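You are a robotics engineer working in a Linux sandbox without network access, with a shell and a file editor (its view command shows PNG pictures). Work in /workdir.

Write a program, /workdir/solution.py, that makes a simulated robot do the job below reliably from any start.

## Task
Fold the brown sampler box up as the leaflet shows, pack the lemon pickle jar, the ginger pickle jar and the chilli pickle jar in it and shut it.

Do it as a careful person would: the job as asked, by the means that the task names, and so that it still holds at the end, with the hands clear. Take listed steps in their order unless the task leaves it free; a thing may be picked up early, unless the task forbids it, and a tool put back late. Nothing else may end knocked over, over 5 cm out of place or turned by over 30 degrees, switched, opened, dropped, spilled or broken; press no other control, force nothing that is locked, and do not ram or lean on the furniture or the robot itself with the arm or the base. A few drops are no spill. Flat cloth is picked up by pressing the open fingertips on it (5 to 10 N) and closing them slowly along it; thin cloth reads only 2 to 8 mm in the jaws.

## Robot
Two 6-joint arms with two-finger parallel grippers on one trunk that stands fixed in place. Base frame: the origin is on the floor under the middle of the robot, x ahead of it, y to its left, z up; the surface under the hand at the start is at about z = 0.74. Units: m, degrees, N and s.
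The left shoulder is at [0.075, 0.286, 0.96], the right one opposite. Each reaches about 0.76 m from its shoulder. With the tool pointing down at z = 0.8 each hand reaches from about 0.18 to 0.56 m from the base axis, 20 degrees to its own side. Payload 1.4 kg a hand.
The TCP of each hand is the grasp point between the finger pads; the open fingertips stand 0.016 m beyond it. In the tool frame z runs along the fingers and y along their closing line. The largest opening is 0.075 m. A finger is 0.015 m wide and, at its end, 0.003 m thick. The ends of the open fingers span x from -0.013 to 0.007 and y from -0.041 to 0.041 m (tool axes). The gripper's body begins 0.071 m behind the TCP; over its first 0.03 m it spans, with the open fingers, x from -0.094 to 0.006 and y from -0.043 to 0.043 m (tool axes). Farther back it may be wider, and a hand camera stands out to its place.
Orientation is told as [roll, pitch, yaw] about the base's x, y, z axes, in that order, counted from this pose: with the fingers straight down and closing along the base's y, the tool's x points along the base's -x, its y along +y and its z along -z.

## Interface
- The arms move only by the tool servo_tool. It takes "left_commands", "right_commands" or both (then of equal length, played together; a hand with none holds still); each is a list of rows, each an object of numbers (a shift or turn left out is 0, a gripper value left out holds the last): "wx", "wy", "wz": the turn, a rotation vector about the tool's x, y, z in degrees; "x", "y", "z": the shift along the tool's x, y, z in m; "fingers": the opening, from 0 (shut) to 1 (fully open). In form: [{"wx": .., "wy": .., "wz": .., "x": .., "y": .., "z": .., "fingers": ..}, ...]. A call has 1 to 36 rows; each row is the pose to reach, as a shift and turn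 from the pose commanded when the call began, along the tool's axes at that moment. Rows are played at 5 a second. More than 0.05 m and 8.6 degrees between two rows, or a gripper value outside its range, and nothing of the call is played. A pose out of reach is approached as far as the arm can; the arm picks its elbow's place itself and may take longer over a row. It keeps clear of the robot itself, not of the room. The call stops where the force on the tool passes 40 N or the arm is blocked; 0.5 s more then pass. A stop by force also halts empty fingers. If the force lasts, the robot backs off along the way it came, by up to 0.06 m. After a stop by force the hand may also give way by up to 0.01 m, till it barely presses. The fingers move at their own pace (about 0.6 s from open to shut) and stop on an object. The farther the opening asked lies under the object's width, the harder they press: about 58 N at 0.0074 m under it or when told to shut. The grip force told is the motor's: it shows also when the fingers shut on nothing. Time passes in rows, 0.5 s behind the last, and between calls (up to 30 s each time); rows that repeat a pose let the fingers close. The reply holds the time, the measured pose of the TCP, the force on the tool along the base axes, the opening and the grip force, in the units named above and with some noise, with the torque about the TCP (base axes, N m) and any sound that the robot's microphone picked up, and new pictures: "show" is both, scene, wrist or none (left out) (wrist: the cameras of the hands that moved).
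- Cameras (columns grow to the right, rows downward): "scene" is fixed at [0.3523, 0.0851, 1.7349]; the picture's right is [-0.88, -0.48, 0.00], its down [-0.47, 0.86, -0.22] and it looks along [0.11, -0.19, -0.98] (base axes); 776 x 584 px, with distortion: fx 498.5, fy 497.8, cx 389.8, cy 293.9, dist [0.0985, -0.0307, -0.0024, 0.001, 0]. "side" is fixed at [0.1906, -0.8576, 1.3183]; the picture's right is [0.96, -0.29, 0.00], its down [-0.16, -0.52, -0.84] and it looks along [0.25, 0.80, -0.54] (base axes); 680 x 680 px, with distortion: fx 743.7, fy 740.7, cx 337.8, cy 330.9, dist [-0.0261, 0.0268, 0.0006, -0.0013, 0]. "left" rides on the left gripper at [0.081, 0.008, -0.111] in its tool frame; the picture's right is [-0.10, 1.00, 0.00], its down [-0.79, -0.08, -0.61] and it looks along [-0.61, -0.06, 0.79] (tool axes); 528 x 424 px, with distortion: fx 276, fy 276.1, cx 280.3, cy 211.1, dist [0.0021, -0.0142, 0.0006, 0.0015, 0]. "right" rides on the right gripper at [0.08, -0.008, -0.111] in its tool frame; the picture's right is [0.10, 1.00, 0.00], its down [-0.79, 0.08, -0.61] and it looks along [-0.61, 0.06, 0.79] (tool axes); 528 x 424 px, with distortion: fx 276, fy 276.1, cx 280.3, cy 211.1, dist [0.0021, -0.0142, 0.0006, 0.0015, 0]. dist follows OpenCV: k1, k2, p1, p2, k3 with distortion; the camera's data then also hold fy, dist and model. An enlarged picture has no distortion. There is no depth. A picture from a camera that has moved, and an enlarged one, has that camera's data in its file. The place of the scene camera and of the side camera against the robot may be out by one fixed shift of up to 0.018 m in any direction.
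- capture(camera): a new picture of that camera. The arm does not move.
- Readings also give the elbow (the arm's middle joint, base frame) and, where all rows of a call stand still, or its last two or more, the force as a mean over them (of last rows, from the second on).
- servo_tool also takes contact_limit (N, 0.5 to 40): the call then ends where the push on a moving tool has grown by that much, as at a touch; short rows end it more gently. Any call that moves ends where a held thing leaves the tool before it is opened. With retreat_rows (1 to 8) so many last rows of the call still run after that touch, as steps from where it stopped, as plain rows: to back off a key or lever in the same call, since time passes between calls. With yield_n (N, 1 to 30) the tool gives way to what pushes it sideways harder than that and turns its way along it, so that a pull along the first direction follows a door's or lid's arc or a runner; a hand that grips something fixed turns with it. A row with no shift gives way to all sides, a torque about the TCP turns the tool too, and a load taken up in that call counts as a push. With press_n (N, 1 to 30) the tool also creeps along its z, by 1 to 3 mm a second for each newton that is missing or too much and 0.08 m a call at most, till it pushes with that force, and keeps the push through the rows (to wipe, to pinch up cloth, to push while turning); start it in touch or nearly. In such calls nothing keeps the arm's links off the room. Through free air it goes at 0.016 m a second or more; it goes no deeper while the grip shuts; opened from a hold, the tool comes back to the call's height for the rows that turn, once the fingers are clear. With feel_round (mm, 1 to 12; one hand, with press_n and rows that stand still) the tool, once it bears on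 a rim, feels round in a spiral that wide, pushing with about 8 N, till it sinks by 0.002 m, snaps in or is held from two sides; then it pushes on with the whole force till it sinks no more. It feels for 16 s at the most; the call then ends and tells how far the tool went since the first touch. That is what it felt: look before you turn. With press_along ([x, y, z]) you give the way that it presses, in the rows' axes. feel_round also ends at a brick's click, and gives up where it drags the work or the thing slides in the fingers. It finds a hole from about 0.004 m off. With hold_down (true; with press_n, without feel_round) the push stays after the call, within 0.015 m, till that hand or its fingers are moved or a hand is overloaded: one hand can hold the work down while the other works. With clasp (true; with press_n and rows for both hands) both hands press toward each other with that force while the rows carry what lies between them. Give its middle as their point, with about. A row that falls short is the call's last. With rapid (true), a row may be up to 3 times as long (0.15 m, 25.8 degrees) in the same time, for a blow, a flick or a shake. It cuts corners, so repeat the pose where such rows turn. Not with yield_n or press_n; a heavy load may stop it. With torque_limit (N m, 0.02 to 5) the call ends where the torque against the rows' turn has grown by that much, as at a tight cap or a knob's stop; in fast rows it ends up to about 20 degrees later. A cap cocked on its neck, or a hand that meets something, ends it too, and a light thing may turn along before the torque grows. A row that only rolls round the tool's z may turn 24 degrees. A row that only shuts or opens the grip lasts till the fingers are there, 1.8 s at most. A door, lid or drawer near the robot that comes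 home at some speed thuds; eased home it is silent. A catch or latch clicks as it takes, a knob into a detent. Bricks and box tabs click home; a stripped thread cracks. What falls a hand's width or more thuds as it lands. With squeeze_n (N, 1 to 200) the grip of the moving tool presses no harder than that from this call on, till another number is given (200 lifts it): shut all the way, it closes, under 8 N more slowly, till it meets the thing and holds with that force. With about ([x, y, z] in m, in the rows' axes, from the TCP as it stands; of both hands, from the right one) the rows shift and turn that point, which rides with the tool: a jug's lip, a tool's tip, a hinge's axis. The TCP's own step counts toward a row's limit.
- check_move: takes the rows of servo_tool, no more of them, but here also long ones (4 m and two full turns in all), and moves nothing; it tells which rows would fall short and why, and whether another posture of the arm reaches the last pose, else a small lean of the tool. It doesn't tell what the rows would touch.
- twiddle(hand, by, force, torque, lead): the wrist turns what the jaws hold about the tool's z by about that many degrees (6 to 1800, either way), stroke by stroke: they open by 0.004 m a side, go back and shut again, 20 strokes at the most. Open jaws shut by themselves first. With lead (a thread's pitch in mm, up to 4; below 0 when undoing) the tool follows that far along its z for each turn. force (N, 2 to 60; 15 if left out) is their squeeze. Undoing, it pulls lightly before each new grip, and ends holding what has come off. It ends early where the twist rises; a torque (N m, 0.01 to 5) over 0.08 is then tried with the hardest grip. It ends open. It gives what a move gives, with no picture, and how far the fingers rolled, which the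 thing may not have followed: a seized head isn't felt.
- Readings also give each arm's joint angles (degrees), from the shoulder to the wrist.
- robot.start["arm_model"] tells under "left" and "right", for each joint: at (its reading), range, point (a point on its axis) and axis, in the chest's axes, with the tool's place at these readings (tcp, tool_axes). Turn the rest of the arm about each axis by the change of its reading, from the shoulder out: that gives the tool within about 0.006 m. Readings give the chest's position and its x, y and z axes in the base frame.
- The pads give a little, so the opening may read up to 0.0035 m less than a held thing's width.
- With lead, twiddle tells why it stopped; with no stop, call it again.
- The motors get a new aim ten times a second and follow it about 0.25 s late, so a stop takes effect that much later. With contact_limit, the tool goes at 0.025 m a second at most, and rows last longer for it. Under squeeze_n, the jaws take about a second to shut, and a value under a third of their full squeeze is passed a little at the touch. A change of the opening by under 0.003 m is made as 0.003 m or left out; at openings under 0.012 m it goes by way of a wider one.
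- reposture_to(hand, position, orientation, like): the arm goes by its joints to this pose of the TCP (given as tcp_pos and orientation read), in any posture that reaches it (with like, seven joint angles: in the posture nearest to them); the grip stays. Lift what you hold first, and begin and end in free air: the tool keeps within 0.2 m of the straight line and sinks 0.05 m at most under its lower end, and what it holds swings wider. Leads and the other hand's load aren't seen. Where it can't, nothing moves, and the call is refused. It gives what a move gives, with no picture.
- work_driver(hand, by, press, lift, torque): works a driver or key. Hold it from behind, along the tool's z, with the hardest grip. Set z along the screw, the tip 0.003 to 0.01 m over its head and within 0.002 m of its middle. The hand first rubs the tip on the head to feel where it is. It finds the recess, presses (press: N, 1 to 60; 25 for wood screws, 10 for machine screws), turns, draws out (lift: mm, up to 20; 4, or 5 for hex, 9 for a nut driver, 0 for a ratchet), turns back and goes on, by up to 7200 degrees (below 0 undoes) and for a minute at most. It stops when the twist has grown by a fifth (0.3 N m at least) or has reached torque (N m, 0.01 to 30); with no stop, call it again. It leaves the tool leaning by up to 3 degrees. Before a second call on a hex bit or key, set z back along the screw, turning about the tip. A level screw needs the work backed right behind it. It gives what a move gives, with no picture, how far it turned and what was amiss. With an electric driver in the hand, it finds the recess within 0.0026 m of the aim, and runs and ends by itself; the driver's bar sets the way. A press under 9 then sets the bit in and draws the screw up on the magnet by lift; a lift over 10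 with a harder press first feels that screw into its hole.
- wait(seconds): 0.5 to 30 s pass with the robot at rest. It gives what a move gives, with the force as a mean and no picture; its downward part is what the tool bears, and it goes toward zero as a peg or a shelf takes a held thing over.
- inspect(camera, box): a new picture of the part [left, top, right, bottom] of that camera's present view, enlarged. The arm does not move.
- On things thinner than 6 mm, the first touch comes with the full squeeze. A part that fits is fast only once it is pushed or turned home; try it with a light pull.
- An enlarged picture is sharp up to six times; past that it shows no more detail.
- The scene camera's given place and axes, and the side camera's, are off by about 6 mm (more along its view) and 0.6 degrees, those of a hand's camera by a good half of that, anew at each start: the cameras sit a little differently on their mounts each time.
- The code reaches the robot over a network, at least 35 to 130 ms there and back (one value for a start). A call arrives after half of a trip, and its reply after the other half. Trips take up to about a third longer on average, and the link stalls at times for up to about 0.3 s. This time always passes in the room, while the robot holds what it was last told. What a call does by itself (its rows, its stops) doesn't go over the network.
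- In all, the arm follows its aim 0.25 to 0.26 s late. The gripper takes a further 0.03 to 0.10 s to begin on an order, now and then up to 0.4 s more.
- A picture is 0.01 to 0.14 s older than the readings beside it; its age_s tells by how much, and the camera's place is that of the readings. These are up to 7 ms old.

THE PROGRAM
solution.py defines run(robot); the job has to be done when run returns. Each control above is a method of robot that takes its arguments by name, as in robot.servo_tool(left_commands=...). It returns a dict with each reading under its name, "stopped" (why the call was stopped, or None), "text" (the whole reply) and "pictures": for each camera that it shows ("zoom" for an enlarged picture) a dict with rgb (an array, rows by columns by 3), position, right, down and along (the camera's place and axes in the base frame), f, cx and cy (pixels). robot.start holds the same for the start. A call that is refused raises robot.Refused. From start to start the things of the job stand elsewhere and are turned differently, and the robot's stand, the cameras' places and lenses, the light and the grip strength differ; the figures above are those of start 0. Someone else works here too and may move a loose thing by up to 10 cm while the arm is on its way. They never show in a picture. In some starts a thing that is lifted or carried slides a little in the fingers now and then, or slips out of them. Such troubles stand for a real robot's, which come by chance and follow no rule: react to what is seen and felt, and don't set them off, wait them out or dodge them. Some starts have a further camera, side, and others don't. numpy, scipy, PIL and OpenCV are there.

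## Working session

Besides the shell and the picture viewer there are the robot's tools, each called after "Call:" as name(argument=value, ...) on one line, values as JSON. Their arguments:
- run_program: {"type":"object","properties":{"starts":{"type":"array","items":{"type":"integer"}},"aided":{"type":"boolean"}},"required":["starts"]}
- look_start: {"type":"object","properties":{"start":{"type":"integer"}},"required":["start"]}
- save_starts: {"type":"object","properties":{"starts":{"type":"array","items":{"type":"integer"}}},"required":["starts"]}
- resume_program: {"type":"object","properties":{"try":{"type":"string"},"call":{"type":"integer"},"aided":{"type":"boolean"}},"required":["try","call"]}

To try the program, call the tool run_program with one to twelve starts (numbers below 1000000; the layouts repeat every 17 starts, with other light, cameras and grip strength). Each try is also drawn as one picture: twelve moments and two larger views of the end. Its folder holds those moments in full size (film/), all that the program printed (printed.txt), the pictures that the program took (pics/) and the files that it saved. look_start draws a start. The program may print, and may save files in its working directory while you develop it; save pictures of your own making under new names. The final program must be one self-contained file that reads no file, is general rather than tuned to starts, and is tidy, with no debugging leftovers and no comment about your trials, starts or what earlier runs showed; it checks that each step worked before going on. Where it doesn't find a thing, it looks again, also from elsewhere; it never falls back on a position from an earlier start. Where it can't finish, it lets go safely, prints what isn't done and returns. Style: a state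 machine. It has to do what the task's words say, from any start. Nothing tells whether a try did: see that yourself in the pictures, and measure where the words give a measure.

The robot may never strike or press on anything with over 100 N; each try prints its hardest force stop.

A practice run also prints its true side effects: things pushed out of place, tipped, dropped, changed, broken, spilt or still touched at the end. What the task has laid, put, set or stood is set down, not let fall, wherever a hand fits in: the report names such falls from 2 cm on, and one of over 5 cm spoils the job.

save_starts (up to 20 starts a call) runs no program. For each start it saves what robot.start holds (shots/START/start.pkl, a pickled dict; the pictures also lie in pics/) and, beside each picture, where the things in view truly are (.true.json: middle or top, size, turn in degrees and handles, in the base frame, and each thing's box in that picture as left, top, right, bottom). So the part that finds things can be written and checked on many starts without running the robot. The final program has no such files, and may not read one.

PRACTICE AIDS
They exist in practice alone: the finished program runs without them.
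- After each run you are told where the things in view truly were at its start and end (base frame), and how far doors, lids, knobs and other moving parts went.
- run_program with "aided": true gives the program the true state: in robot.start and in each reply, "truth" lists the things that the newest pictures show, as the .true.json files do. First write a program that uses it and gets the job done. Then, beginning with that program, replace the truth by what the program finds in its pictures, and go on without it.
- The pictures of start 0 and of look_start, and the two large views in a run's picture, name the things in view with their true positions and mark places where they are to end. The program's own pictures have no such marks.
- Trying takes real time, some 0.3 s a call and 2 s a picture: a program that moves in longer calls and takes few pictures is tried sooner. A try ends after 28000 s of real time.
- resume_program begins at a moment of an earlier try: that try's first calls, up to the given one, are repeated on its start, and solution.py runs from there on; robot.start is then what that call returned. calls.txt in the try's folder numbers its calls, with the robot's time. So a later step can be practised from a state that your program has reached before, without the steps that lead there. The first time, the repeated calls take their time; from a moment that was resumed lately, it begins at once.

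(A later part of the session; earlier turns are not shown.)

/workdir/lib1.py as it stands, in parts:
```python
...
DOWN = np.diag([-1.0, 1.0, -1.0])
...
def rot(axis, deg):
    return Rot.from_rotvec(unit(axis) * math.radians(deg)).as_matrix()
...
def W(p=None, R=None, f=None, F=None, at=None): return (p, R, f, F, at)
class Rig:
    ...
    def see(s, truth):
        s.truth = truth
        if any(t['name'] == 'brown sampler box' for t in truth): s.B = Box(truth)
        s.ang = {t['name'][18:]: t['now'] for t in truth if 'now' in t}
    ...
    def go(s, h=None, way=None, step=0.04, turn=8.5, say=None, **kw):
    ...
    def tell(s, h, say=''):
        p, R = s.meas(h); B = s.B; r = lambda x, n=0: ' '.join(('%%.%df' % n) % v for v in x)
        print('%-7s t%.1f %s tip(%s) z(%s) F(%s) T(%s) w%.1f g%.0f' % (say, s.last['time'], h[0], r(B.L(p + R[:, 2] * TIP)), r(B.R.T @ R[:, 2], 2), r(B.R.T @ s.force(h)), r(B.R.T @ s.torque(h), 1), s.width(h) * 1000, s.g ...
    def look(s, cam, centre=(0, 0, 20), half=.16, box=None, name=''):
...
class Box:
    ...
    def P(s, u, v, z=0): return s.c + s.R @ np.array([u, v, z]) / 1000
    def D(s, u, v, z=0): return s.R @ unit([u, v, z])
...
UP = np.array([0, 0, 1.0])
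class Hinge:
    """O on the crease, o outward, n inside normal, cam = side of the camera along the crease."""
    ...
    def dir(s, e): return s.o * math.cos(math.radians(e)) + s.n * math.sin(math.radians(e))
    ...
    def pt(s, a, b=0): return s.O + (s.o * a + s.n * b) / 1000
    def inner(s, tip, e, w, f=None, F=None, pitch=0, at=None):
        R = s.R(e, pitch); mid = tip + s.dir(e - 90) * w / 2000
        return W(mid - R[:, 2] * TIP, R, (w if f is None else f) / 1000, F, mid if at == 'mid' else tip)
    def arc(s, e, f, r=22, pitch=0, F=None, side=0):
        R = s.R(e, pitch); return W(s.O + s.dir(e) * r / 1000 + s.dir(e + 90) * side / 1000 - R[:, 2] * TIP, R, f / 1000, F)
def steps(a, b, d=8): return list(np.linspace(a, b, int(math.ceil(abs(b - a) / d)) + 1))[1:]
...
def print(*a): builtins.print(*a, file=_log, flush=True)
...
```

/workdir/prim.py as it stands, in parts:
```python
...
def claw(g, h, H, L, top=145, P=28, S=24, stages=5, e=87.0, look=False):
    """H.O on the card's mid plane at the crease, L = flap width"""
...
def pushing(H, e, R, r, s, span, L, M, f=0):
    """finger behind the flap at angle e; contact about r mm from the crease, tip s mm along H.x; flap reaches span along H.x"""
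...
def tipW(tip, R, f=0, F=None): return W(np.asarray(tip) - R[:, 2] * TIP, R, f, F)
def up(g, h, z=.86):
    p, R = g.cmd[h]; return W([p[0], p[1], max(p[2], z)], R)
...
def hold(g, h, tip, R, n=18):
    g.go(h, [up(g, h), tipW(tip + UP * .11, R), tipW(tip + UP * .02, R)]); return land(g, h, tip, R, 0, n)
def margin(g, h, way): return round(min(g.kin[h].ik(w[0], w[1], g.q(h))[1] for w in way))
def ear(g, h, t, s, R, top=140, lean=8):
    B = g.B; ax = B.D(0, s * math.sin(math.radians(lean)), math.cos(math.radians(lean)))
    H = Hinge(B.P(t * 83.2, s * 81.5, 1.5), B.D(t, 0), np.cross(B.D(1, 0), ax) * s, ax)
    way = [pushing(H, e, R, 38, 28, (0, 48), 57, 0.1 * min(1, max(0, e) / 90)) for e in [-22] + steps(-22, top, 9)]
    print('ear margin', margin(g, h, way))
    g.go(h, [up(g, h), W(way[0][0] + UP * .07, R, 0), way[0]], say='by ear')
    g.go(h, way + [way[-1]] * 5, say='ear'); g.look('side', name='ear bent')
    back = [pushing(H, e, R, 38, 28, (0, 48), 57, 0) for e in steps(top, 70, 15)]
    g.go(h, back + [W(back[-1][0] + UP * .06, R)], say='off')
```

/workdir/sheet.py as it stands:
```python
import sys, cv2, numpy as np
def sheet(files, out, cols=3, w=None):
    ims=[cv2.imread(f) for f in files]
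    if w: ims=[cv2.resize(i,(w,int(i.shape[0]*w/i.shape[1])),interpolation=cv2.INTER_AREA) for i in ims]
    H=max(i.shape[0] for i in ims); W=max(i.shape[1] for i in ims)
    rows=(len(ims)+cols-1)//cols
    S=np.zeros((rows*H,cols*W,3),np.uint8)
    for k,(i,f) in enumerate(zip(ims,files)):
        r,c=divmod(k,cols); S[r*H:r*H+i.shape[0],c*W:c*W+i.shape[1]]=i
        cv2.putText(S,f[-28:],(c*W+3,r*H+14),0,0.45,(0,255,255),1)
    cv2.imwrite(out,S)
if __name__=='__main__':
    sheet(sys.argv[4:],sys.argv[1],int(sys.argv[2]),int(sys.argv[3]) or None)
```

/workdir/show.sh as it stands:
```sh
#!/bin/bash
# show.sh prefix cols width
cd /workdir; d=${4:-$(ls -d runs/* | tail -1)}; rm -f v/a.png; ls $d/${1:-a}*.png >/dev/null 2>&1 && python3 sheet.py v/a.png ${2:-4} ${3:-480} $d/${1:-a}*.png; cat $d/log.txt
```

Call:
resume_program(try="026_start0", call=111, aided=true)

```text
start 0: the program ran to its end; ended at 264 s after 16 calls; force stops 0; side effects: sampler front is still touched; picture: runs/027_start0/film.png
truly, at the start (base frame, m): brown sampler box middle [0.341, -0.12, 0.741], turned 148.0 degrees; lemon pickle jar middle [0.472, 0.058, 0.76], turned 74.0 degrees; brown sampler box inside top [0.34, -0.122, 0.743], turned 148.0 degrees; ginger pickle jar middle [0.641, -0.131, 0.76], turned -167.0 degrees; chilli pickle jar middle [0.616, 0.123, 0.76], turned -70.0 degrees; brown sampler box back wall middle [0.282, -0.215, 0.741], turned to -0.0 degrees (shut 90.0, open 0.0); brown sampler box left back ear middle [0.372, -0.27, 0.741], turned to 0.0 degrees (shut 90.0, open 0.0); brown sampler box left side middle [0.431, -0.176, 0.741], turned to 0.0 degrees (shut 90.0, open 0.0); brown sampler box lid middle [0.226, -0.305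, 0.741], turned to 0.0 degrees (shut 90.0, open 0.0); brown sampler box right back ear middle [0.192, -0.158, 0.741], turned to 0.0 degrees (shut 90.0, open 0.0); brown sampler box left lid wing middle [0.306, -0.358, 0.741], turned to 0.0 degrees (shut 90.0, open 0.0); brown sampler box right front ear middle [0.31, 0.031, 0.741], turned to -0.0 degrees (shut 90.0, open 0.0); brown sampler box right side middle [0.25, -0.064, 0.741], turned to 0.0 degrees (shut 90.0, open 0.0); brown sampler box front wall middle [0.399, -0.026, 0.741], turned to -0.0 degrees (shut 90.0, open 0.0); brown sampler box left front ear middle [0.49, -0.081, 0.741], turned to -0.0 degrees (shut 90.0, open 0.0); brown sampler box right lid wing middle [0.143, -0.257, 0.741], turned to 0.0 degrees (shut 90.0, open 0.0)
truly, at the end (base frame, m): brown sampler box middle [0.354, -0.13, 0.741], turned 149.0 degrees; lemon pickle jar middle [0.472, 0.058, 0.76], turned 74.0 degrees; brown sampler box inside top [0.353, -0.131, 0.743], turned 149.0 degrees; ginger pickle jar middle [0.641, -0.131, 0.76], turned -167.0 degrees; chilli pickle jar middle [0.616, 0.123, 0.76], turned -70.0 degrees; brown sampler box front wall middle [0.411, -0.035, 0.741], turned to -0.1 degrees (shut 90.0, open 0.0); brown sampler box wall top middle [0.426, -0.011, 0.741], turned to 0.4 degrees (shut 90.0, open 0.0); brown sampler box right back ear middle [0.22, -0.178, 0.765], turned to -1.2 degrees (shut 90.0, open 0.0); brown sampler box right front ear middle [0.347, -0.023, 0.773], turned to 82.0 degrees (shut 90.0, open 0.0); brown sampler box inner wall middle [0.44, 0.013, 0.742], turned to 1.4 degrees (shut 90.0, open 0.0); brown sampler box left front ear middle [0.483, -0.077, 0.766], turned to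 10.2 degrees (shut 90.0, open 0.0); brown sampler box right lid wing middle [0.157, -0.268, 0.742], turned to 0.6 degrees (shut 90.0, open 0.0); brown sampler box back wall middle [0.296, -0.225, 0.742], turned to -0.0 degrees (shut 90.0, open 0.0); brown sampler box right side middle [0.278, -0.084, 0.765], turned to 73.1 degrees (shut 90.0, open 0.0); brown sampler box lid middle [0.241, -0.315, 0.742], turned to -0.0 degrees (shut 90.0, open 0.0); brown sampler box left side middle [0.429, -0.176, 0.765], turned to 73.5 degrees (shut 90.0, open 0.0)
truly, parts that move: brown sampler box back wall turns from 90 (shut) to 0 (open) degrees: -0 at the start, -0.2 to 0.4 on the way, -0 at the end; brown sampler box left back ear turns from 90 (shut) to 0 (open) degrees: 0 at the start, -3 to 153 on the way, 82.4 at the end; brown sampler box left side turns from 90 (shut) to 0 (open) degrees: 0 at the start, 0 to 103.1 on the way, 73.5 at the end; brown sampler box lid turns from 90 (shut) to 0 (open) degrees: 0 at the start, 0 to 0.2 on the way, -0 at the end; brown sampler box right back ear turns from 90 (shut) to 0 (open) degrees: 0 at the start, -1.2 to 0 on the way, -1.2 at the end; brown sampler box left lid wing turns from 90 (shut) to 0 (open) degrees: 0 at the start, 0 to 1.4 on the way, 1.3 at the end; brown sampler box right front ear turns from 90 (shut) to 0 (open) degrees: -0 at the start, -0.8 to 155.2 on the way, 82 at the end; brown sampler box right side turns from 90 (shut) to 0 (open) degrees: 0 at the start, 0 to 77.4 on the way, 73.1 at the end
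```

```bash
cd /workdir && ./show.sh a 4 480
```

```text
resumed 0.0005 /workdir/runs/026_start0/rec.pkl
ear margin 54
by ear  t237.7 l tip(106 -132 21) z(-0.11 -0.61 -0.79) F(1 5 1) T(0.1 -0.0 0.1) w0.0 g45
ear     t243.1 l tip(79 -79 49) z(-0.02 -0.67 -0.74) F(10 3 4) T(-0.0 -0.1 0.0) w0.0 g44
  >> 0 ear bent {'Lbe': -3.0, 'Lfe': 15.2, 'Lside': 103.1, 'Lwing': 1.3, 'Rbe': -1.2, 'front wall': -2.1, 'inner wall': 1.4, 'wall top': 1.3} box [0.354, -0.13, 0.742] 149.0 tilt 0
off     t245.3 l tip(106 -83 88) z(-0.11 -0.61 -0.79) F(-1 0 -2) T(-0.1 0.1 -0.0) w0.0 g45
  >> 1  {'Lbe': -3.0, 'Lfe': 10.2, 'Lside': 76.9, 'Lwing': 1.3, 'Rbe': -1.2, 'inner wall': 1.4} box [0.354, -0.13, 0.742] 149.0 tilt 0
land    t250.6 l tip(120 14 1) z(0.00 -0.33 -0.94) F(1 -1 14) T(-0.0 0.1 -0.0) w0.0 g45
ear margin 49
by ear  t253.9 r tip(-113 -115 24) z(0.09 -0.01 -1.00) F(1 -1 2) T(0.0 0.1 -0.0) w0.0 g44
ear     t259.4 r tip(-65 -71 36) z(0.11 -0.04 -0.99) F(-2 1 2) T(0.0 0.1 0.0) w0.0 g44
  >> 2 ear bent {'Lbe': 152.9, 'Lfe': 10.2, 'Lside': 74.7, 'Lwing': 1.3, 'Rbe': -1.2, 'Rfe': 82.0, 'Rside': 73.1, 'inner wall': 1.4} box [0.354, -0.13, 0.741] 149.0 tilt 0
off     t261.6 r tip(-122 -60 95) z(0.08 -0.00 -1.00) F(0 0 -2) T(-0.1 -0.0 -0.0) w0.0 g44
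  >> 3  {'Lbe': 82.4, 'Lfe': 10.2, 'Lside': 73.5, 'Lwing': 1.3, 'Rfe': 82.0, 'Rside': 73.1, 'inner wall': 1.4} box [0.354, -0.13, 0.741] 149.0 tilt 0
ear margin 25
   ! ["right hand out of reach, approached as far as the arm can: row 8 (row 8: the arm would meet the robot's body; short by 0.019 m and 0.0 degrees)"]
by ear  t264.1 r tip(-112 115 42) z(0.09 0.00 -1.00) F(-1 0 2) T(0.0 -0.0 0.0) w0.0 g44
MOVE FELL SHORT
```

View /workdir/v/a.png

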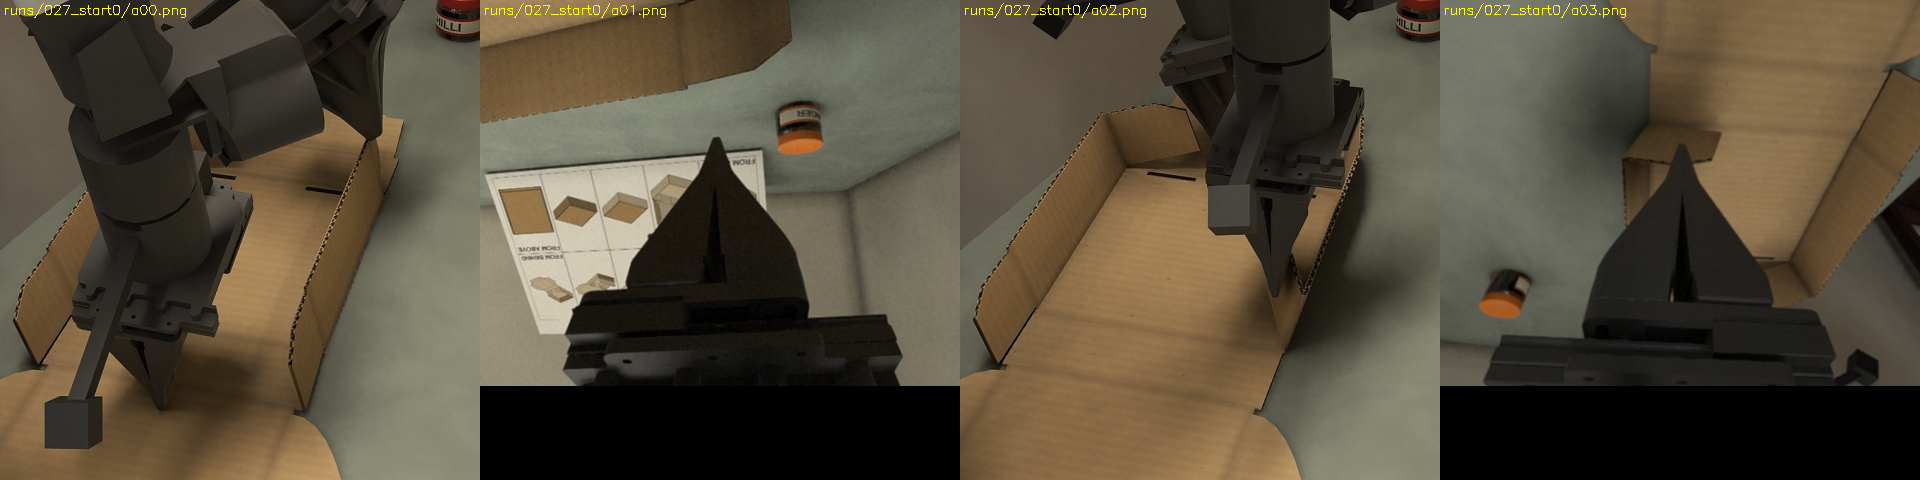

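```bash
cd /workdir
tail -14 runs/027_start0/calls.txt; cat >> prim.py <<'E'
def yawR(az, pitch=0):
    """tool down, camera behind, facing azimuth az, pointing forward by pitch"""
    return rot(UP, az) @ rot([0, 1, 0], -pitch) @ DOWN
BASE = {'left': np.array([.06, .3, 0]), 'right': np.array([.06, -.3, 0])}
def radial(h, p): d = p - BASE[h]; return math.degrees(math.atan2(d[1], d[0]))
def refresh(g): g.see(g.robot.capture(camera='scene')['truth']); return g.B
def carry(g, h, c, u, lift=.003):
    B = g.B; p, R = g.cmd[h]; u0 = math.degrees(math.atan2(B.R[1, 0], B.R[0, 0])); way = [W(p + UP * lift, R)]
    for k in np.linspace(0, 1, 9)[1:]:
        Q = rot(UP, (u - u0) * k); way.append(W(B.c + (np.r_[c, .74] - B.c) * k + Q @ (p - B.c) + UP * lift, Q @ R))
    g.go(h, way + [W(way[-1][0] - UP * lift, way[-1][1])], step=.02, turn=5, say='carry')
E
cat > e11.py <<'E'
def main(robot):
    g=Rig(robot,0); B=g.B
    p,R=g.cmd['left']; g.go('left',[W(p+UP*.02,R),W(p+UP*.1,R)])
    j=np.array([.472,.058,.766]); R=yawR(-30,10)
    g.go('left',[W(j+UP*.1,R,.075),W(j,R,.075),W(j,R,.03),W(j,R,.03)],say='jar'); g.look('left')
    k=np.array([.52,.19,.766]); R=yawR(-15,10)
    g.go('left',[W(j+UP*.06),W(k+UP*.06,R),W(k+UP*.01,R),W(k,R),W(k,R),W(k,R,.075),W(k,R,.075),W(k+UP*.1,R)],say='parked')
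    h='right'; H=Hinge(B.P(10,-81.5,1.5),B.D(0,-1),UP,B.D(-1,0))
    g.go(h,[H.arc(85,40,r=90),H.arc(85,40,r=20),H.arc(85,0,r=20),H.arc(85,0,r=20)],say='pinch')
    carry(g,h,(.385,-.09),85)
    g.go(h,[W(f=.04),W(f=.04),up(g,h,.85)]); B=refresh(g); g.look('side',half=.25)
    hold(g,'left',B.P(40,0,1),yawR(-45,10))
    ear(g,'right',-1,1,yawR(45,0),lean=13); g.look('right')
    p,R=g.cmd['left']; g.go('left',[W(p+UP*.02,R),W(p+UP*.1,R),tipW(B.P(110,-60,130),yawR(-45,10))])
    hold(g,'right',B.P(-40,0,1),yawR(45,10))
    ear(g,'left',1,-1,yawR(-45,8),lean=13); g.look('left')
    g.look('side',half=.25); g.look('scene',half=.25)
E
cat lib1.py prim.py e11.py > solution.py
```

```text
114 243.1 s servo_tool
115 243.3 s inspect
116 245.3 s servo_tool
117 245.5 s inspect
118 247.5 s servo_tool
119 249.6 s servo_tool
120 250.6 s servo_tool
121 251.8 s servo_tool
122 253.9 s servo_tool
123 259.4 s servo_tool
124 259.5 s inspect
125 261.6 s servo_tool
126 261.8 s inspect
127 264.1 s servo_tool
```

Call:
resume_program(try="027_start0", call=125, aided=true)

```text
start 0: the program ran to its end; ended at 280 s after 11 calls; force stops 0; side effects: none; picture: runs/028_start0/film.png
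truly, at the start (base frame, m): brown sampler box middle [0.341, -0.12, 0.741], turned 148.0 degrees; lemon pickle jar middle [0.472, 0.058, 0.76], turned 74.0 degrees; brown sampler box inside top [0.34, -0.122, 0.743], turned 148.0 degrees; ginger pickle jar middle [0.641, -0.131, 0.76], turned -167.0 degrees; chilli pickle jar middle [0.616, 0.123, 0.76], turned -70.0 degrees; brown sampler box back wall middle [0.282, -0.215, 0.741], turned to -0.0 degrees (shut 90.0, open 0.0); brown sampler box left back ear middle [0.372, -0.27, 0.741], turned to 0.0 degrees (shut 90.0, open 0.0); brown sampler box left side middle [0.431, -0.176, 0.741], turned to 0.0 degrees (shut 90.0, open 0.0); brown sampler box lid middle [0.226, -0.305, 0.741], turned to 0.0 degrees (shut 90.0, open 0.0); brown sampler box right back ear middle [0.192, -0.158, 0.741], turned to 0.0 degrees (shut 90.0, open 0.0); brown sampler box left lid wing middle [0.306, -0.358, 0.741], turned to 0.0 degrees (shut 90.0, open 0.0); brown sampler box right front ear middle [0.31, 0.031, 0.741], turned to -0.0 degrees (shut 90.0, open 0.0); brown sampler box right side middle [0.25, -0.064, 0.741], turned to 0.0 degrees (shut 90.0, open 0.0); brown sampler box front wall middle [0.399, -0.026, 0.741], turned to -0.0 degrees (shut 90.0, open 0.0); brown sampler box left front ear middle [0.49, -0.081, 0.741], turned to -0.0 degrees (shut 90.0, open 0.0); brown sampler box right lid wing middle [0.143, -0.257, 0.741], turned to 0.0 degrees (shut 90.0, open 0.0)
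truly, at the end (base frame, m): brown sampler box middle [0.386, -0.089, 0.741], turned 173.0 degrees; lemon pickle jar middle [0.521, 0.19, 0.76], turned 89.0 degrees; brown sampler box inside top [0.386, -0.091, 0.743], turned 173.0 degrees; ginger pickle jar middle [0.641, -0.131, 0.76], turned -167.0 degrees; chilli pickle jar middle [0.616, 0.123, 0.76], turned -70.0 degrees; brown sampler box left side middle [0.473, -0.099, 0.766], turned to 77.1 degrees (shut 90.0, open 0.0); brown sampler box left back ear middle [0.436, -0.182, 0.771], turned to 82.3 degrees (shut 90.0, open 0.0); brown sampler box left front ear middle [0.481, 0.013, 0.767], turned to 10.1 degrees (shut 90.0, open 0.0); brown sampler box inner wall middle [0.406, 0.076, 0.742], turned to 1.3 degrees (shut 90.0, open 0.0); brown sampler box wall top middle [0.403, 0.049, 0.742], turned to 0.4 degrees (shut 90.0, open 0.0); brown sampler box front wall middle [0.399, 0.021, 0.742], turned to 0.1 degrees (shut 90.0, open 0.0); brown sampler box right front ear middle [0.336, 0.005, 0.773], turned to 81.9 degrees (shut 90.0, open 0.0); brown sampler box back wall middle [0.373, -0.2, 0.742], turned to 0.0 degrees (shut 90.0, open 0.0); brown sampler box right side middle [0.298, -0.079, 0.765], turned to 73.1 degrees (shut 90.0, open 0.0); brown sampler box right back ear middle [0.285, -0.189, 0.765], turned to -1.2 degrees (shut 90.0, open 0.0); brown sampler box left lid wing middle [0.456, -0.319, 0.742], turned to 1.3 degrees (shut 90.0, open 0.0)
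truly, parts that move: brown sampler box back wall turns from 90 (shut) to 0 (open) degrees: -0 at the start, -0.2 to 0.4 on the way, 0 at the end; brown sampler box left back ear turns from 90 (shut) to 0 (open) degrees: 0 at the start, -3 to 153 on the way, 82.3 at the end; brown sampler box left side turns from 90 (shut) to 0 (open) degrees: 0 at the start, 0 to 103.1 on the way, 77.1 at the end; brown sampler box lid turns from 90 (shut) to 0 (open) degrees: 0 at the start, 0 to 0.2 on the way, 0 at the end; brown sampler box right back ear turns from 90 (shut) to 0 (open) degrees: 0 at the start, -1.2 to 0 on the way, -1.2 at the end; brown sampler box left lid wing turns from 90 (shut) to 0 (open) degrees: 0 at the start, 0 to 1.3 on the way, 1.3 at the end; brown sampler box right front ear turns from 90 (shut) to 0 (open) degrees: -0 at the start, -0 to 82.2 on the way, 81.9 at the end; brown sampler box right side turns from 90 (shut) to 0 (open) degrees: 0 at the start, 0 to 73.1 on the way, 73.1 at the end
```

```bash
cd /workdir && ./show.sh a 4 480
```

```text
resumed 0.0005 /workdir/runs/027_start0/rec.pkl
jar     t266.1 l tip(223 -7 10) z(0.00 -0.18 -0.98) F(0 1 0) T(0.0 -0.0 0.0) w42.6 g58
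  >> 0  {'Lbe': 82.4, 'Lfe': 10.2, 'Lside': 73.5, 'Lwing': 1.3, 'Rbe': -1.2, 'Rfe': 82.0, 'inner wall': 1.4} box [0.353, -0.129, 0.742] 149.0 tilt 0
parked  t270.1 l tip(360 20 109) z(0.05 -0.17 -0.99) F(-0 2 -2) T(-0.1 -0.0 0.1) w74.6 g0
pinch   t273.2 r tip(8 -82 23) z(-0.00 0.09 -1.00) F(0 -1 0) T(0.1 -0.1 0.0) w2.0 g58
carry   t275.9 r tip(96 -78 23) z(-0.04 0.08 -1.00) F(7 -3 5) T(0.1 0.1 -0.0) w2.0 g58
  >> 1  {'Lbe': 82.3, 'Lfe': 10.1, 'Lside': 77.1, 'Lwing': 1.3, 'Rbe': -1.2, 'Rfe': 81.9, 'Rside': 73.1, 'inner wall': 1.3} box [0.386, -0.089, 0.741] 173.0 tilt 0
   ! ['left hand out of reach, approached as far as the arm can: row 4 (row 4: the arm would meet the other arm; short by 0.004 m and 0.0 degrees)']
        t279.7 l tip(188 -58 111) z(-0.06 -0.16 -0.99) F(-2 -8 0) T(0.1 0.0 -0.0) w0.0 g41
MOVE FELL SHORT
```

View /workdir/v/a.png

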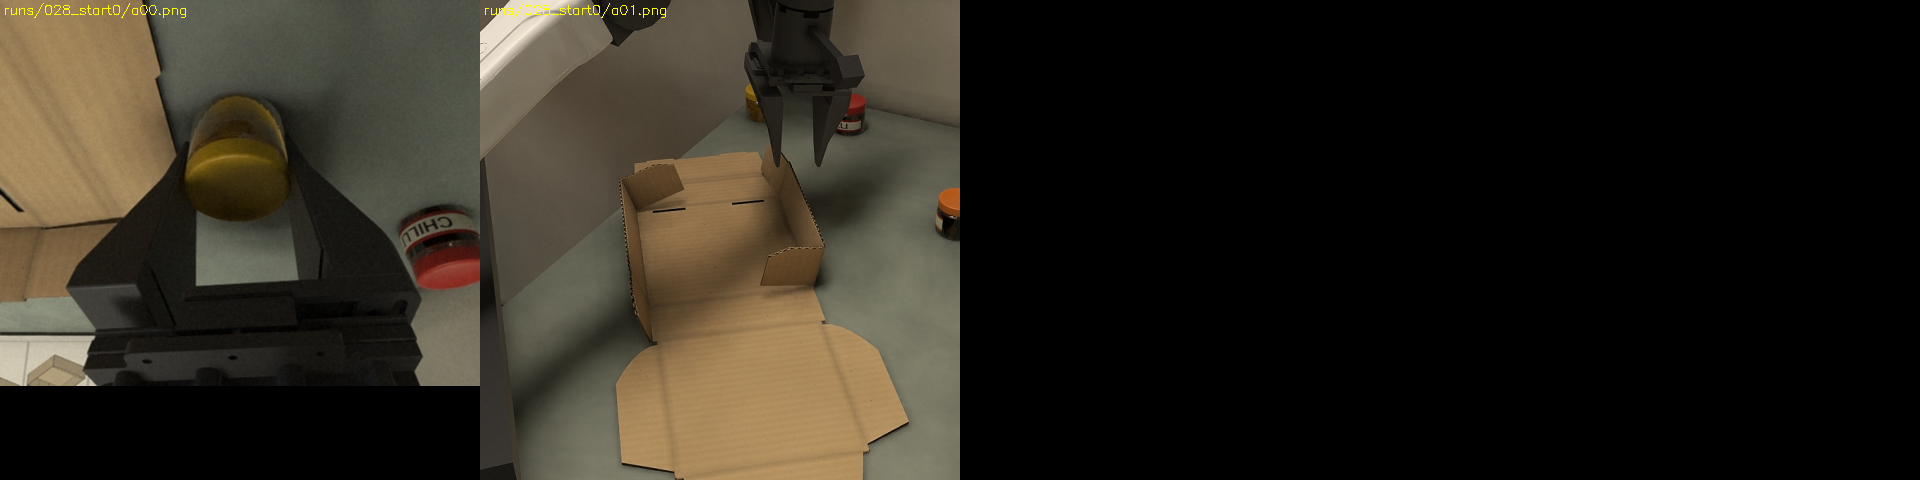

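```bash
cd /workdir && tail -5 runs/028_start0/calls.txt; cat >> prim.py <<'E'
def off(g, h, to=None, R=None):
    p, R0 = g.cmd[h]; way = [W(p + UP * .02, R0), W([p[0], p[1], max(p[2] + .02, .85)], R0)]
    g.go(h, way + ([tipW(to, R0 if R is None else R)] if to is not None else []))
E
cat > e11.py <<'E'
def main(robot):
    g=Rig(robot,0); B=g.B
    off(g,'right',B.P(-150,60,110),yawR(45,0))
    hold(g,'left',B.P(110,0,1),yawR(-45,10))
    ear(g,'right',-1,1,yawR(45,0),lean=13); g.look('right')
    off(g,'left',B.P(150,-60,130),yawR(-45,10))
    hold(g,'right',B.P(-115,0,1),yawR(30,10))
    ear(g,'left',1,-1,yawR(-45,8),lean=13); g.look('left')
    g.look('side',half=.25); g.look('scene',half=.25)
    h='left'; H=Hinge(B.P(142.5,-10,1.5),B.D(1,0),UP,B.D(0,1))
    print([margin(g,h,[H.inner(H.pt(0),e,45)]) for e in (87,120,145)])
    ok=claw(g,h,H,49,look=True,stages=2); g.look('side',(120,0,20))
E
cat lib1.py prim.py e11.py > solution.py
```

```text
132 275.9 s servo_tool
133 277.9 s servo_tool
134 278.1 s capture
135 278.2 s inspect
136 279.7 s servo_tool
```

Call:
resume_program(try="028_start0", call=133, aided=true)

```text
start 0: the program ran to its end; ended at 304 s after 15 calls; force stops 0; side effects: sampler back is still touched; picture: runs/029_start0/film.png
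truly, at the start (base frame, m): brown sampler box middle [0.341, -0.12, 0.741], turned 148.0 degrees; lemon pickle jar middle [0.472, 0.058, 0.76], turned 74.0 degrees; brown sampler box inside top [0.34, -0.122, 0.743], turned 148.0 degrees; ginger pickle jar middle [0.641, -0.131, 0.76], turned -167.0 degrees; chilli pickle jar middle [0.616, 0.123, 0.76], turned -70.0 degrees; brown sampler box back wall middle [0.282, -0.215, 0.741], turned to -0.0 degrees (shut 90.0, open 0.0); brown sampler box left back ear middle [0.372, -0.27, 0.741], turned to 0.0 degrees (shut 90.0, open 0.0); brown sampler box left side middle [0.431, -0.176, 0.741], turned to 0.0 degrees (shut 90.0, open 0.0); brown sampler box lid middle [0.226, -0.305, 0.741], turned to 0.0 degrees (shut 90.0, open 0.0); brown sampler box right back ear middle [0.192, -0.158, 0.741], turned to 0.0 degrees (shut 90.0, open 0.0); brown sampler box left lid wing middle [0.306, -0.358, 0.741], turned to 0.0 degrees (shut 90.0, open 0.0); brown sampler box right front ear middle [0.31, 0.031, 0.741], turned to -0.0 degrees (shut 90.0, open 0.0); brown sampler box right side middle [0.25, -0.064, 0.741], turned to 0.0 degrees (shut 90.0, open 0.0); brown sampler box front wall middle [0.399, -0.026, 0.741], turned to -0.0 degrees (shut 90.0, open 0.0); brown sampler box left front ear middle [0.49, -0.081, 0.741], turned to -0.0 degrees (shut 90.0, open 0.0); brown sampler box right lid wing middle [0.143, -0.257, 0.741], turned to 0.0 degrees (shut 90.0, open 0.0)
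truly, at the end (base frame, m): brown sampler box middle [0.386, -0.089, 0.741], turned 173.0 degrees; lemon pickle jar middle [0.521, 0.19, 0.76], turned 89.0 degrees; brown sampler box inside top [0.386, -0.091, 0.743], turned 173.0 degrees; ginger pickle jar middle [0.641, -0.131, 0.76], turned -167.0 degrees; chilli pickle jar middle [0.616, 0.123, 0.76], turned -70.0 degrees; brown sampler box back wall middle [0.373, -0.2, 0.741], turned to -0.0 degrees (shut 90.0, open 0.0); brown sampler box right back ear middle [0.312, -0.172, 0.773], turned to 73.8 degrees (shut 90.0, open 0.0); brown sampler box left back ear middle [0.436, -0.182, 0.771], turned to 82.3 degrees (shut 90.0, open 0.0); brown sampler box lid middle [0.361, -0.305, 0.741], turned to 0.1 degrees (shut 90.0, open 0.0); brown sampler box left front ear middle [0.481, 0.013, 0.767], turned to 10.1 degrees (shut 90.0, open 0.0); brown sampler box right lid wing middle [0.265, -0.297, 0.742], turned to 0.6 degrees (shut 90.0, open 0.0); brown sampler box left lid wing middle [0.456, -0.319, 0.742], turned to 1.3 degrees (shut 90.0, open 0.0); brown sampler box right side middle [0.298, -0.079, 0.765], turned to 72.3 degrees (shut 90.0, open 0.0); brown sampler box left side middle [0.473, -0.099, 0.766], turned to 77.1 degrees (shut 90.0, open 0.0); brown sampler box wall top middle [0.403, 0.049, 0.742], turned to 0.4 degrees (shut 90.0, open 0.0); brown sampler box front wall middle [0.399, 0.021, 0.742], turned to -0.0 degrees (shut 90.0, open 0.0)
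truly, parts that move: brown sampler box back wall turns from 90 (shut) to 0 (open) degrees: -0 at the start, -0 to -0 on the way, -0 at the end; brown sampler box left back ear turns from 90 (shut) to 0 (open) degrees: 0 at the start, 0 to 82.4 on the way, 82.3 at the end; brown sampler box left side turns from 90 (shut) to 0 (open) degrees: 0 at the start, 0 to 84.2 on the way, 77.1 at the end; brown sampler box lid turns from 90 (shut) to 0 (open) degrees: 0 at the start, 0 to 0.1 on the way, 0.1 at the end; brown sampler box right back ear turns from 90 (shut) to 0 (open) degrees: 0 at the start, -1.2 to 138.2 on the way, 73.8 at the end; brown sampler box left lid wing turns from 90 (shut) to 0 (open) degrees: 0 at the start, 0 to 1.3 on the way, 1.3 at the end; brown sampler box right front ear turns from 90 (shut) to 0 (open) degrees: -0 at the start, -0 to 82 on the way, 81.8 at the end; brown sampler box right side turns from 90 (shut) to 0 (open) degrees: 0 at the start, 0 to 73.9 on the way, 72.3 at the end
```

```bash
cd /workdir && ./show.sh a 4 480
```

```text
resumed 0.0006 /workdir/runs/028_start0/rec.pkl
land    t286.1 l tip(110 2 2) z(-0.11 -0.13 -0.99) F(-2 -2 15) T(0.0 0.0 0.0) w0.0 g40
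ear margin 36
by ear  t287.8 r tip(-129 123 21) z(0.00 -0.00 -1.00) F(1 -0 2) T(0.1 -0.0 0.0) w0.0 g44
ear     t293.4 r tip(-61 72 34) z(0.01 0.03 -1.00) F(-2 1 1) T(-0.0 0.0 0.0) w0.0 g44
  >> 0 ear bent {'Lbe': 82.3, 'Lfe': 10.1, 'Lside': 77.1, 'Rbe': 138.2, 'Rfe': 81.9, 'Rside': 73.9, 'inner wall': 1.3} box [0.386, -0.089, 0.741] 173.0 tilt 0
off     t295.6 r tip(-124 76 91) z(-0.00 -0.00 -1.00) F(0 -0 -2) T(-0.0 -0.0 0.0) w0.0 g44
  >> 1  {'Lfe': 10.1, 'Lside': 77.1, 'Rbe': 73.8, 'Rfe': 81.8, 'Rside': 72.3, 'inner wall': 1.3} box [0.386, -0.089, 0.741] 173.0 tilt 0
land    t302.7 r tip(-115 1 3) z(0.10 -0.14 -0.99) F(1 -3 15) T(0.1 0.1 0.0) w0.0 g44
ear margin -99
   ! ["left hand out of reach, approached as far as the arm can: row 3 (row 3: the arm can't take that pose from this posture; short by 0.032 m and 1.0 degrees)"]
by ear  t304.2 l tip(133 -86 103) z(-0.09 -0.10 -0.99) F(-1 -5 -3) T(0.1 -0.0 -0.0) w0.0 g40
MOVE FELL SHORT
```

View /workdir/v/a.png

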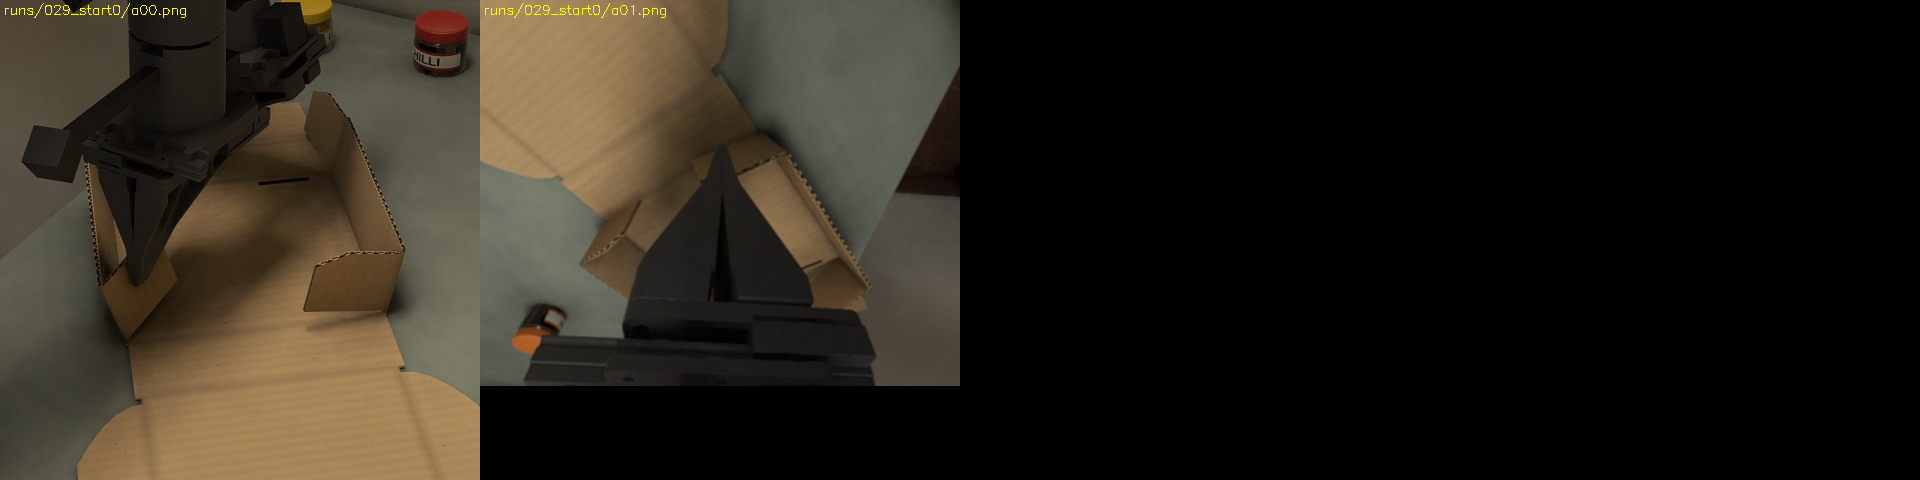

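```bash
cd /workdir && tail -4 runs/029_start0/calls.txt; python3 - <<'E'
s=open('prim.py').read()
s=s.replace("def ear(g, h, t, s, R, top=140, lean=8):","def ear(g, h, t, s, R, top=140, lean=8, r=38, e0=-22):").replace("pushing(H, e, R, 38, 28, (0, 48), 57, 0.1 * min(1, max(0, e) / 90)) for e in [-22] + steps(-22, top, 9)","pushing(H, e, R, r, 24, (0, 48), 57, 0.1 * min(1, max(0, e) / 90)) for e in [e0] + steps(e0, top, 9)").replace("W(way[0][0] + UP * .07, R, 0)","W(way[0][0] + UP * .04, R, 0)")
open('prim.py','w').write(s)
E
cat > e11.py <<'E'
def main(robot):
    g=Rig(robot,0); B=g.B
    g.go('left',[tipW(B.P(135,-60,90),yawR(-35,18))])
    ear(g,'left',1,-1,yawR(-35,18),lean=13,r=45,e0=-5,top=145); g.look('left')
    g.look('side',half=.25); g.look('scene',half=.25)
    h='left'; H=Hinge(B.P(142.5,-10,1.5),B.D(1,0),UP,B.D(0,1))
    print([margin(g,h,[H.inner(H.pt(0),e,45)]) for e in (87,120,145)])
    ok=claw(g,h,H,49,look=True,stages=2); g.look('side',(120,0,20))
E
cat lib1.py prim.py e11.py > solution.py
```

```text
145 299.8 s servo_tool
146 301.9 s servo_tool
147 302.7 s servo_tool
148 304.2 s servo_tool
```

Call:
resume_program(try="029_start0", call=147, aided=true)

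```text
start 0: the program ran to its end; ended at 330 s after 17 calls; force stops 1, the hardest at 44 N; side effects: sampler back is still touched; picture: runs/030_start0/film.png
truly, at the start (base frame, m): brown sampler box middle [0.341, -0.12, 0.741], turned 148.0 degrees; lemon pickle jar middle [0.472, 0.058, 0.76], turned 74.0 degrees; brown sampler box inside top [0.34, -0.122, 0.743], turned 148.0 degrees; ginger pickle jar middle [0.641, -0.131, 0.76], turned -167.0 degrees; chilli pickle jar middle [0.616, 0.123, 0.76], turned -70.0 degrees; brown sampler box back wall middle [0.282, -0.215, 0.741], turned to -0.0 degrees (shut 90.0, open 0.0); brown sampler box left back ear middle [0.372, -0.27, 0.741], turned to 0.0 degrees (shut 90.0, open 0.0); brown sampler box left side middle [0.431, -0.176, 0.741], turned to 0.0 degrees (shut 90.0, open 0.0); brown sampler box lid middle [0.226, -0.305, 0.741], turned to 0.0 degrees (shut 90.0, open 0.0); brown sampler box right back ear middle [0.192, -0.158, 0.741], turned to 0.0 degrees (shut 90.0, open 0.0); brown sampler box left lid wing middle [0.306, -0.358, 0.741], turned to 0.0 degrees (shut 90.0, open 0.0); brown sampler box right front ear middle [0.31, 0.031, 0.741], turned to -0.0 degrees (shut 90.0, open 0.0); brown sampler box right side middle [0.25, -0.064, 0.741], turned to 0.0 degrees (shut 90.0, open 0.0); brown sampler box front wall middle [0.399, -0.026, 0.741], turned to -0.0 degrees (shut 90.0, open 0.0); brown sampler box left front ear middle [0.49, -0.081, 0.741], turned to -0.0 degrees (shut 90.0, open 0.0); brown sampler box right lid wing middle [0.143, -0.257, 0.741], turned to 0.0 degrees (shut 90.0, open 0.0)
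truly, at the end (base frame, m): brown sampler box middle [0.386, -0.089, 0.741], turned 174.0 degrees; lemon pickle jar middle [0.521, 0.19, 0.76], turned 89.0 degrees; brown sampler box inside top [0.386, -0.09, 0.743], turned 174.0 degrees; ginger pickle jar middle [0.641, -0.131, 0.76], turned -167.0 degrees; chilli pickle jar middle [0.616, 0.123, 0.76], turned -70.0 degrees; brown sampler box back wall middle [0.373, -0.199, 0.741], turned to -0.0 degrees (shut 90.0, open 0.0); brown sampler box inner wall middle [0.404, 0.076, 0.748], turned to 13.5 degrees (shut 90.0, open 0.0); brown sampler box wall top middle [0.401, 0.05, 0.742], turned to 0.6 degrees (shut 90.0, open 0.0); brown sampler box front wall middle [0.398, 0.022, 0.742], turned to 0.7 degrees (shut 90.0, open 0.0); brown sampler box right back ear middle [0.312, -0.172, 0.773], turned to 73.7 degrees (shut 90.0, open 0.0); brown sampler box left back ear middle [0.439, -0.182, 0.773], turned to 82.3 degrees (shut 90.0, open 0.0); brown sampler box left front ear middle [0.458, -0.007, 0.774], turned to 79.0 degrees (shut 90.0, open 0.0); brown sampler box right front ear middle [0.334, 0.005, 0.774], turned to 81.8 degrees (shut 90.0, open 0.0); brown sampler box lid middle [0.361, -0.304, 0.741], turned to 0.0 degrees (shut 90.0, open 0.0); brown sampler box right lid wing middle [0.266, -0.297, 0.742], turned to 0.6 degrees (shut 90.0, open 0.0); brown sampler box left lid wing middle [0.456, -0.318, 0.742], turned to 1.3 degrees (shut 90.0, open 0.0)
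truly, parts that move: brown sampler box back wall turns from 90 (shut) to 0 (open) degrees: -0 at the start, -0 to -0 on the way, -0 at the end; brown sampler box left back ear turns from 90 (shut) to 0 (open) degrees: 0 at the start, 0 to 82.3 on the way, 82.3 at the end; brown sampler box left side turns from 90 (shut) to 0 (open) degrees: 0 at the start, 0 to 77.1 on the way, 70.5 at the end; brown sampler box lid turns from 90 (shut) to 0 (open) degrees: 0 at the start, 0 to 0.1 on the way, 0 at the end; brown sampler box right back ear turns from 90 (shut) to 0 (open) degrees: 0 at the start, -1.2 to 138.2 on the way, 73.7 at the end; brown sampler box left lid wing turns from 90 (shut) to 0 (open) degrees: 0 at the start, 0 to 1.3 on the way, 1.3 at the end; brown sampler box right front ear turns from 90 (shut) to 0 (open) degrees: -0 at the start, -0 to 81.9 on the way, 81.8 at the end; brown sampler box right side turns from 90 (shut) to 0 (open) degrees: 0 at the start, 0 to 73.9 on the way, 72.3 at the end
```

```bash
cd /workdir && ./show.sh a 4 480
```

```text
resumed 0.0005 /workdir/runs/029_start0/rec.pkl
ear margin 46
by ear  t305.6 l tip(128 -114 19) z(-0.14 -0.27 -0.95) F(0 2 1) T(0.1 -0.0 0.0) w0.0 g40
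ear     t310.9 l tip(50 -62 36) z(-0.17 -0.31 -0.93) F(2 4 1) T(-0.0 -0.0 -0.0) w0.0 g40
  >> 0 ear bent {'Lbe': 82.3, 'Lfe': 145.9, 'Lside': 70.6, 'Rbe': 73.7, 'Rfe': 81.8, 'inner wall': 1.3} box [0.386, -0.089, 0.741] 173.0 tilt 0
off     t313.1 l tip(104 -58 94) z(-0.14 -0.27 -0.95) F(-0 0 -0) T(-0.0 -0.0 0.0) w0.0 g40
  >> 1  {'Lbe': 82.3, 'Lfe': 78.6, 'Lside': 70.5, 'Rbe': 73.7, 'Rfe': 81.8, 'inner wall': 1.3} box [0.386, -0.089, 0.741] 173.0 tilt 0
  >> 2  {'Lbe': 82.3, 'Lfe': 78.6, 'Lside': 70.5, 'Rbe': 73.7, 'Rfe': 81.8, 'inner wall': 1.3} box [0.386, -0.089, 0.741] 173.0 tilt 0
  >> 3  {'Lbe': 82.3, 'Lfe': 78.6, 'Lside': 70.5, 'Rbe': 73.7, 'Rfe': 81.8, 'inner wall': 1.3} box [0.386, -0.089, 0.741] 173.0 tilt 0
[41, 2, -99]
press   t316.6 l tip(168 -11 -0) z(-0.03 -0.00 -1.00) F(-1 2 19) T(-0.0 -0.6 -0.0) w73.3 g0
   cp 33 19 87.0
   cp 31 19 88.0
   cp 4 20 89.0
close   t319.7 l tip(166 -11 -2) z(-0.03 -0.01 -1.00) F(-1 -1 25) T(0.2 -0.4 0.0) w53.1 g2
squeeze t326.4 l tip(167 -9 -2) z(-0.02 0.00 -1.00) F(5 4 25) T(-0.1 0.8 0.0) w45.5 g22
   ! ["left hand out of reach, approached as far as the arm can: row 8 (row 8: the arm can't take that pose from this posture; short by 0.01 m and 3.0 degrees)", 'stopped in row 9 (left hand): the force on the tool passed its limit at 44 N (the readings are from after the stop); the commanded pose is now the measured one']
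lift    t329.8 l tip(171 -3 22) z(0.56 0.01 -0.83) F(5 6 2) T(0.0 -0.0 -0.0) w34.0 g0
MOVE FELL SHORT
```

View /workdir/v/a.png

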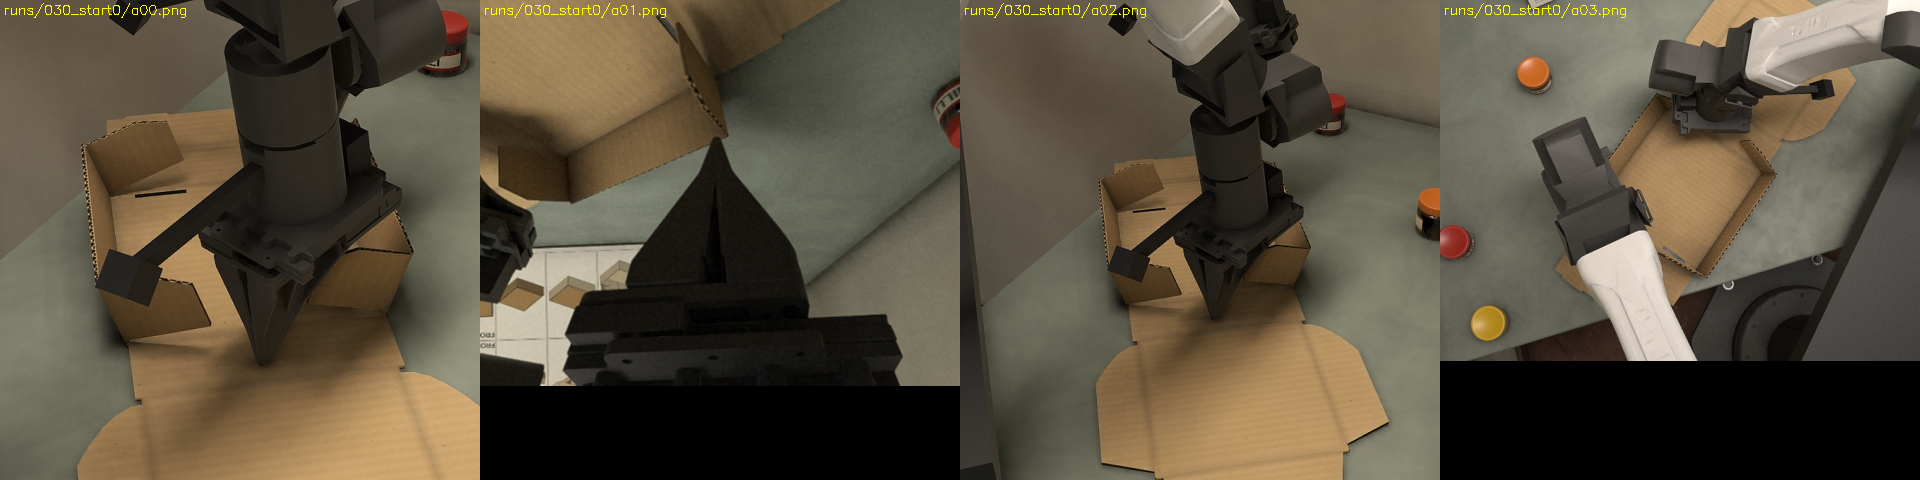

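```bash
cd /workdir && grep -n "" runs/030_start0/calls.txt | sed -n '147,156p'
cat >> prim.py <<'E'
def chain(H, a, psi, r, out=1.5):
    return H.O + (H.dir(a) * 49.1 + H.dir(a + psi / 2) * 6.9 + H.dir(a + psi) * r + H.dir(a + psi - 90) * out) / 1000
E
cat > e12.py <<'E'
def main(robot):
    g=Rig(robot,0); B=g.B
    off(g,'left',B.P(200,0,100),yawR(-20,0))
    off(g,'right')
    h='right'; S=Hinge(B.P(-30,-81.5,1.5),B.D(0,-1),UP,B.D(-1,0)); pit=20; e=75
    g.go(h,[S.arc(e,40,r=90,pitch=pit),S.arc(e,40,r=20,pitch=pit),S.arc(e,0,r=20,pitch=pit),S.arc(e,0,r=20,pitch=pit)],say='pinch')
    p,R=g.cmd[h]; g.go(h,[W(p+UP*.028)],step=.01,say='lifted')
    H=Hinge(B.P(86.5,0,1.5),B.D(1,0),UP,B.D(0,1))
    g.go('left',[H.inner(B.P(230,0,50),45,0),H.inner(B.P(215,0,9),45,0),H.inner(B.P(175,0,7),45,0)],say='under'); g.look('left')
    g.go(h,[W(p+UP*.014),W(p,R),S.arc(88,0,r=20,pitch=pit),S.arc(88,0,r=20,pitch=pit,F=-UP*15)],step=.01,say='down'); g.look('left')
    def at(a,psi,e,w=0,r=33,f=None): return H.inner(chain(H,a,psi,r,3),e,w,f)
    g.go('left',[at(a,a*.25,45+a*.15) for a in steps(5,45)],say='45'); g.look('left')
    g.go('left',[at(a,a*.25,45+a*.15) for a in steps(45,90)],say='90'); g.look('left')
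    g.go('left',[at(90,s,60,min(65,(s-22)*1.2)) for s in steps(22,90)],say='psi90'); g.look('left'); g.look('side',(60,0,20))
    g.go('left',[at(90,90+45*k,60+25*k,65-28*k) for k in np.linspace(0,1,8)],say='psi135'); g.look('left'); g.tell('right')
    g.go('left',[at(90,135+40*k,85+5*k,37-24*k) for k in np.linspace(0,1,8)],say='psi175'); g.look('left')
    g.go('left',[W(f=0)]*3,say='shut'); g.look('left')
E
cat lib1.py prim.py e12.py > solution.py
```

```text
147:147 302.7 s servo_tool
148:148 302.9 s capture
149:149 304.1 s servo_tool
150:150 305.6 s servo_tool
151:151 310.9 s servo_tool
152:152 311.0 s inspect
153:153 313.1 s servo_tool
154:154 313.3 s inspect
155:155 313.4 s inspect
156:156 313.6 s inspect
```

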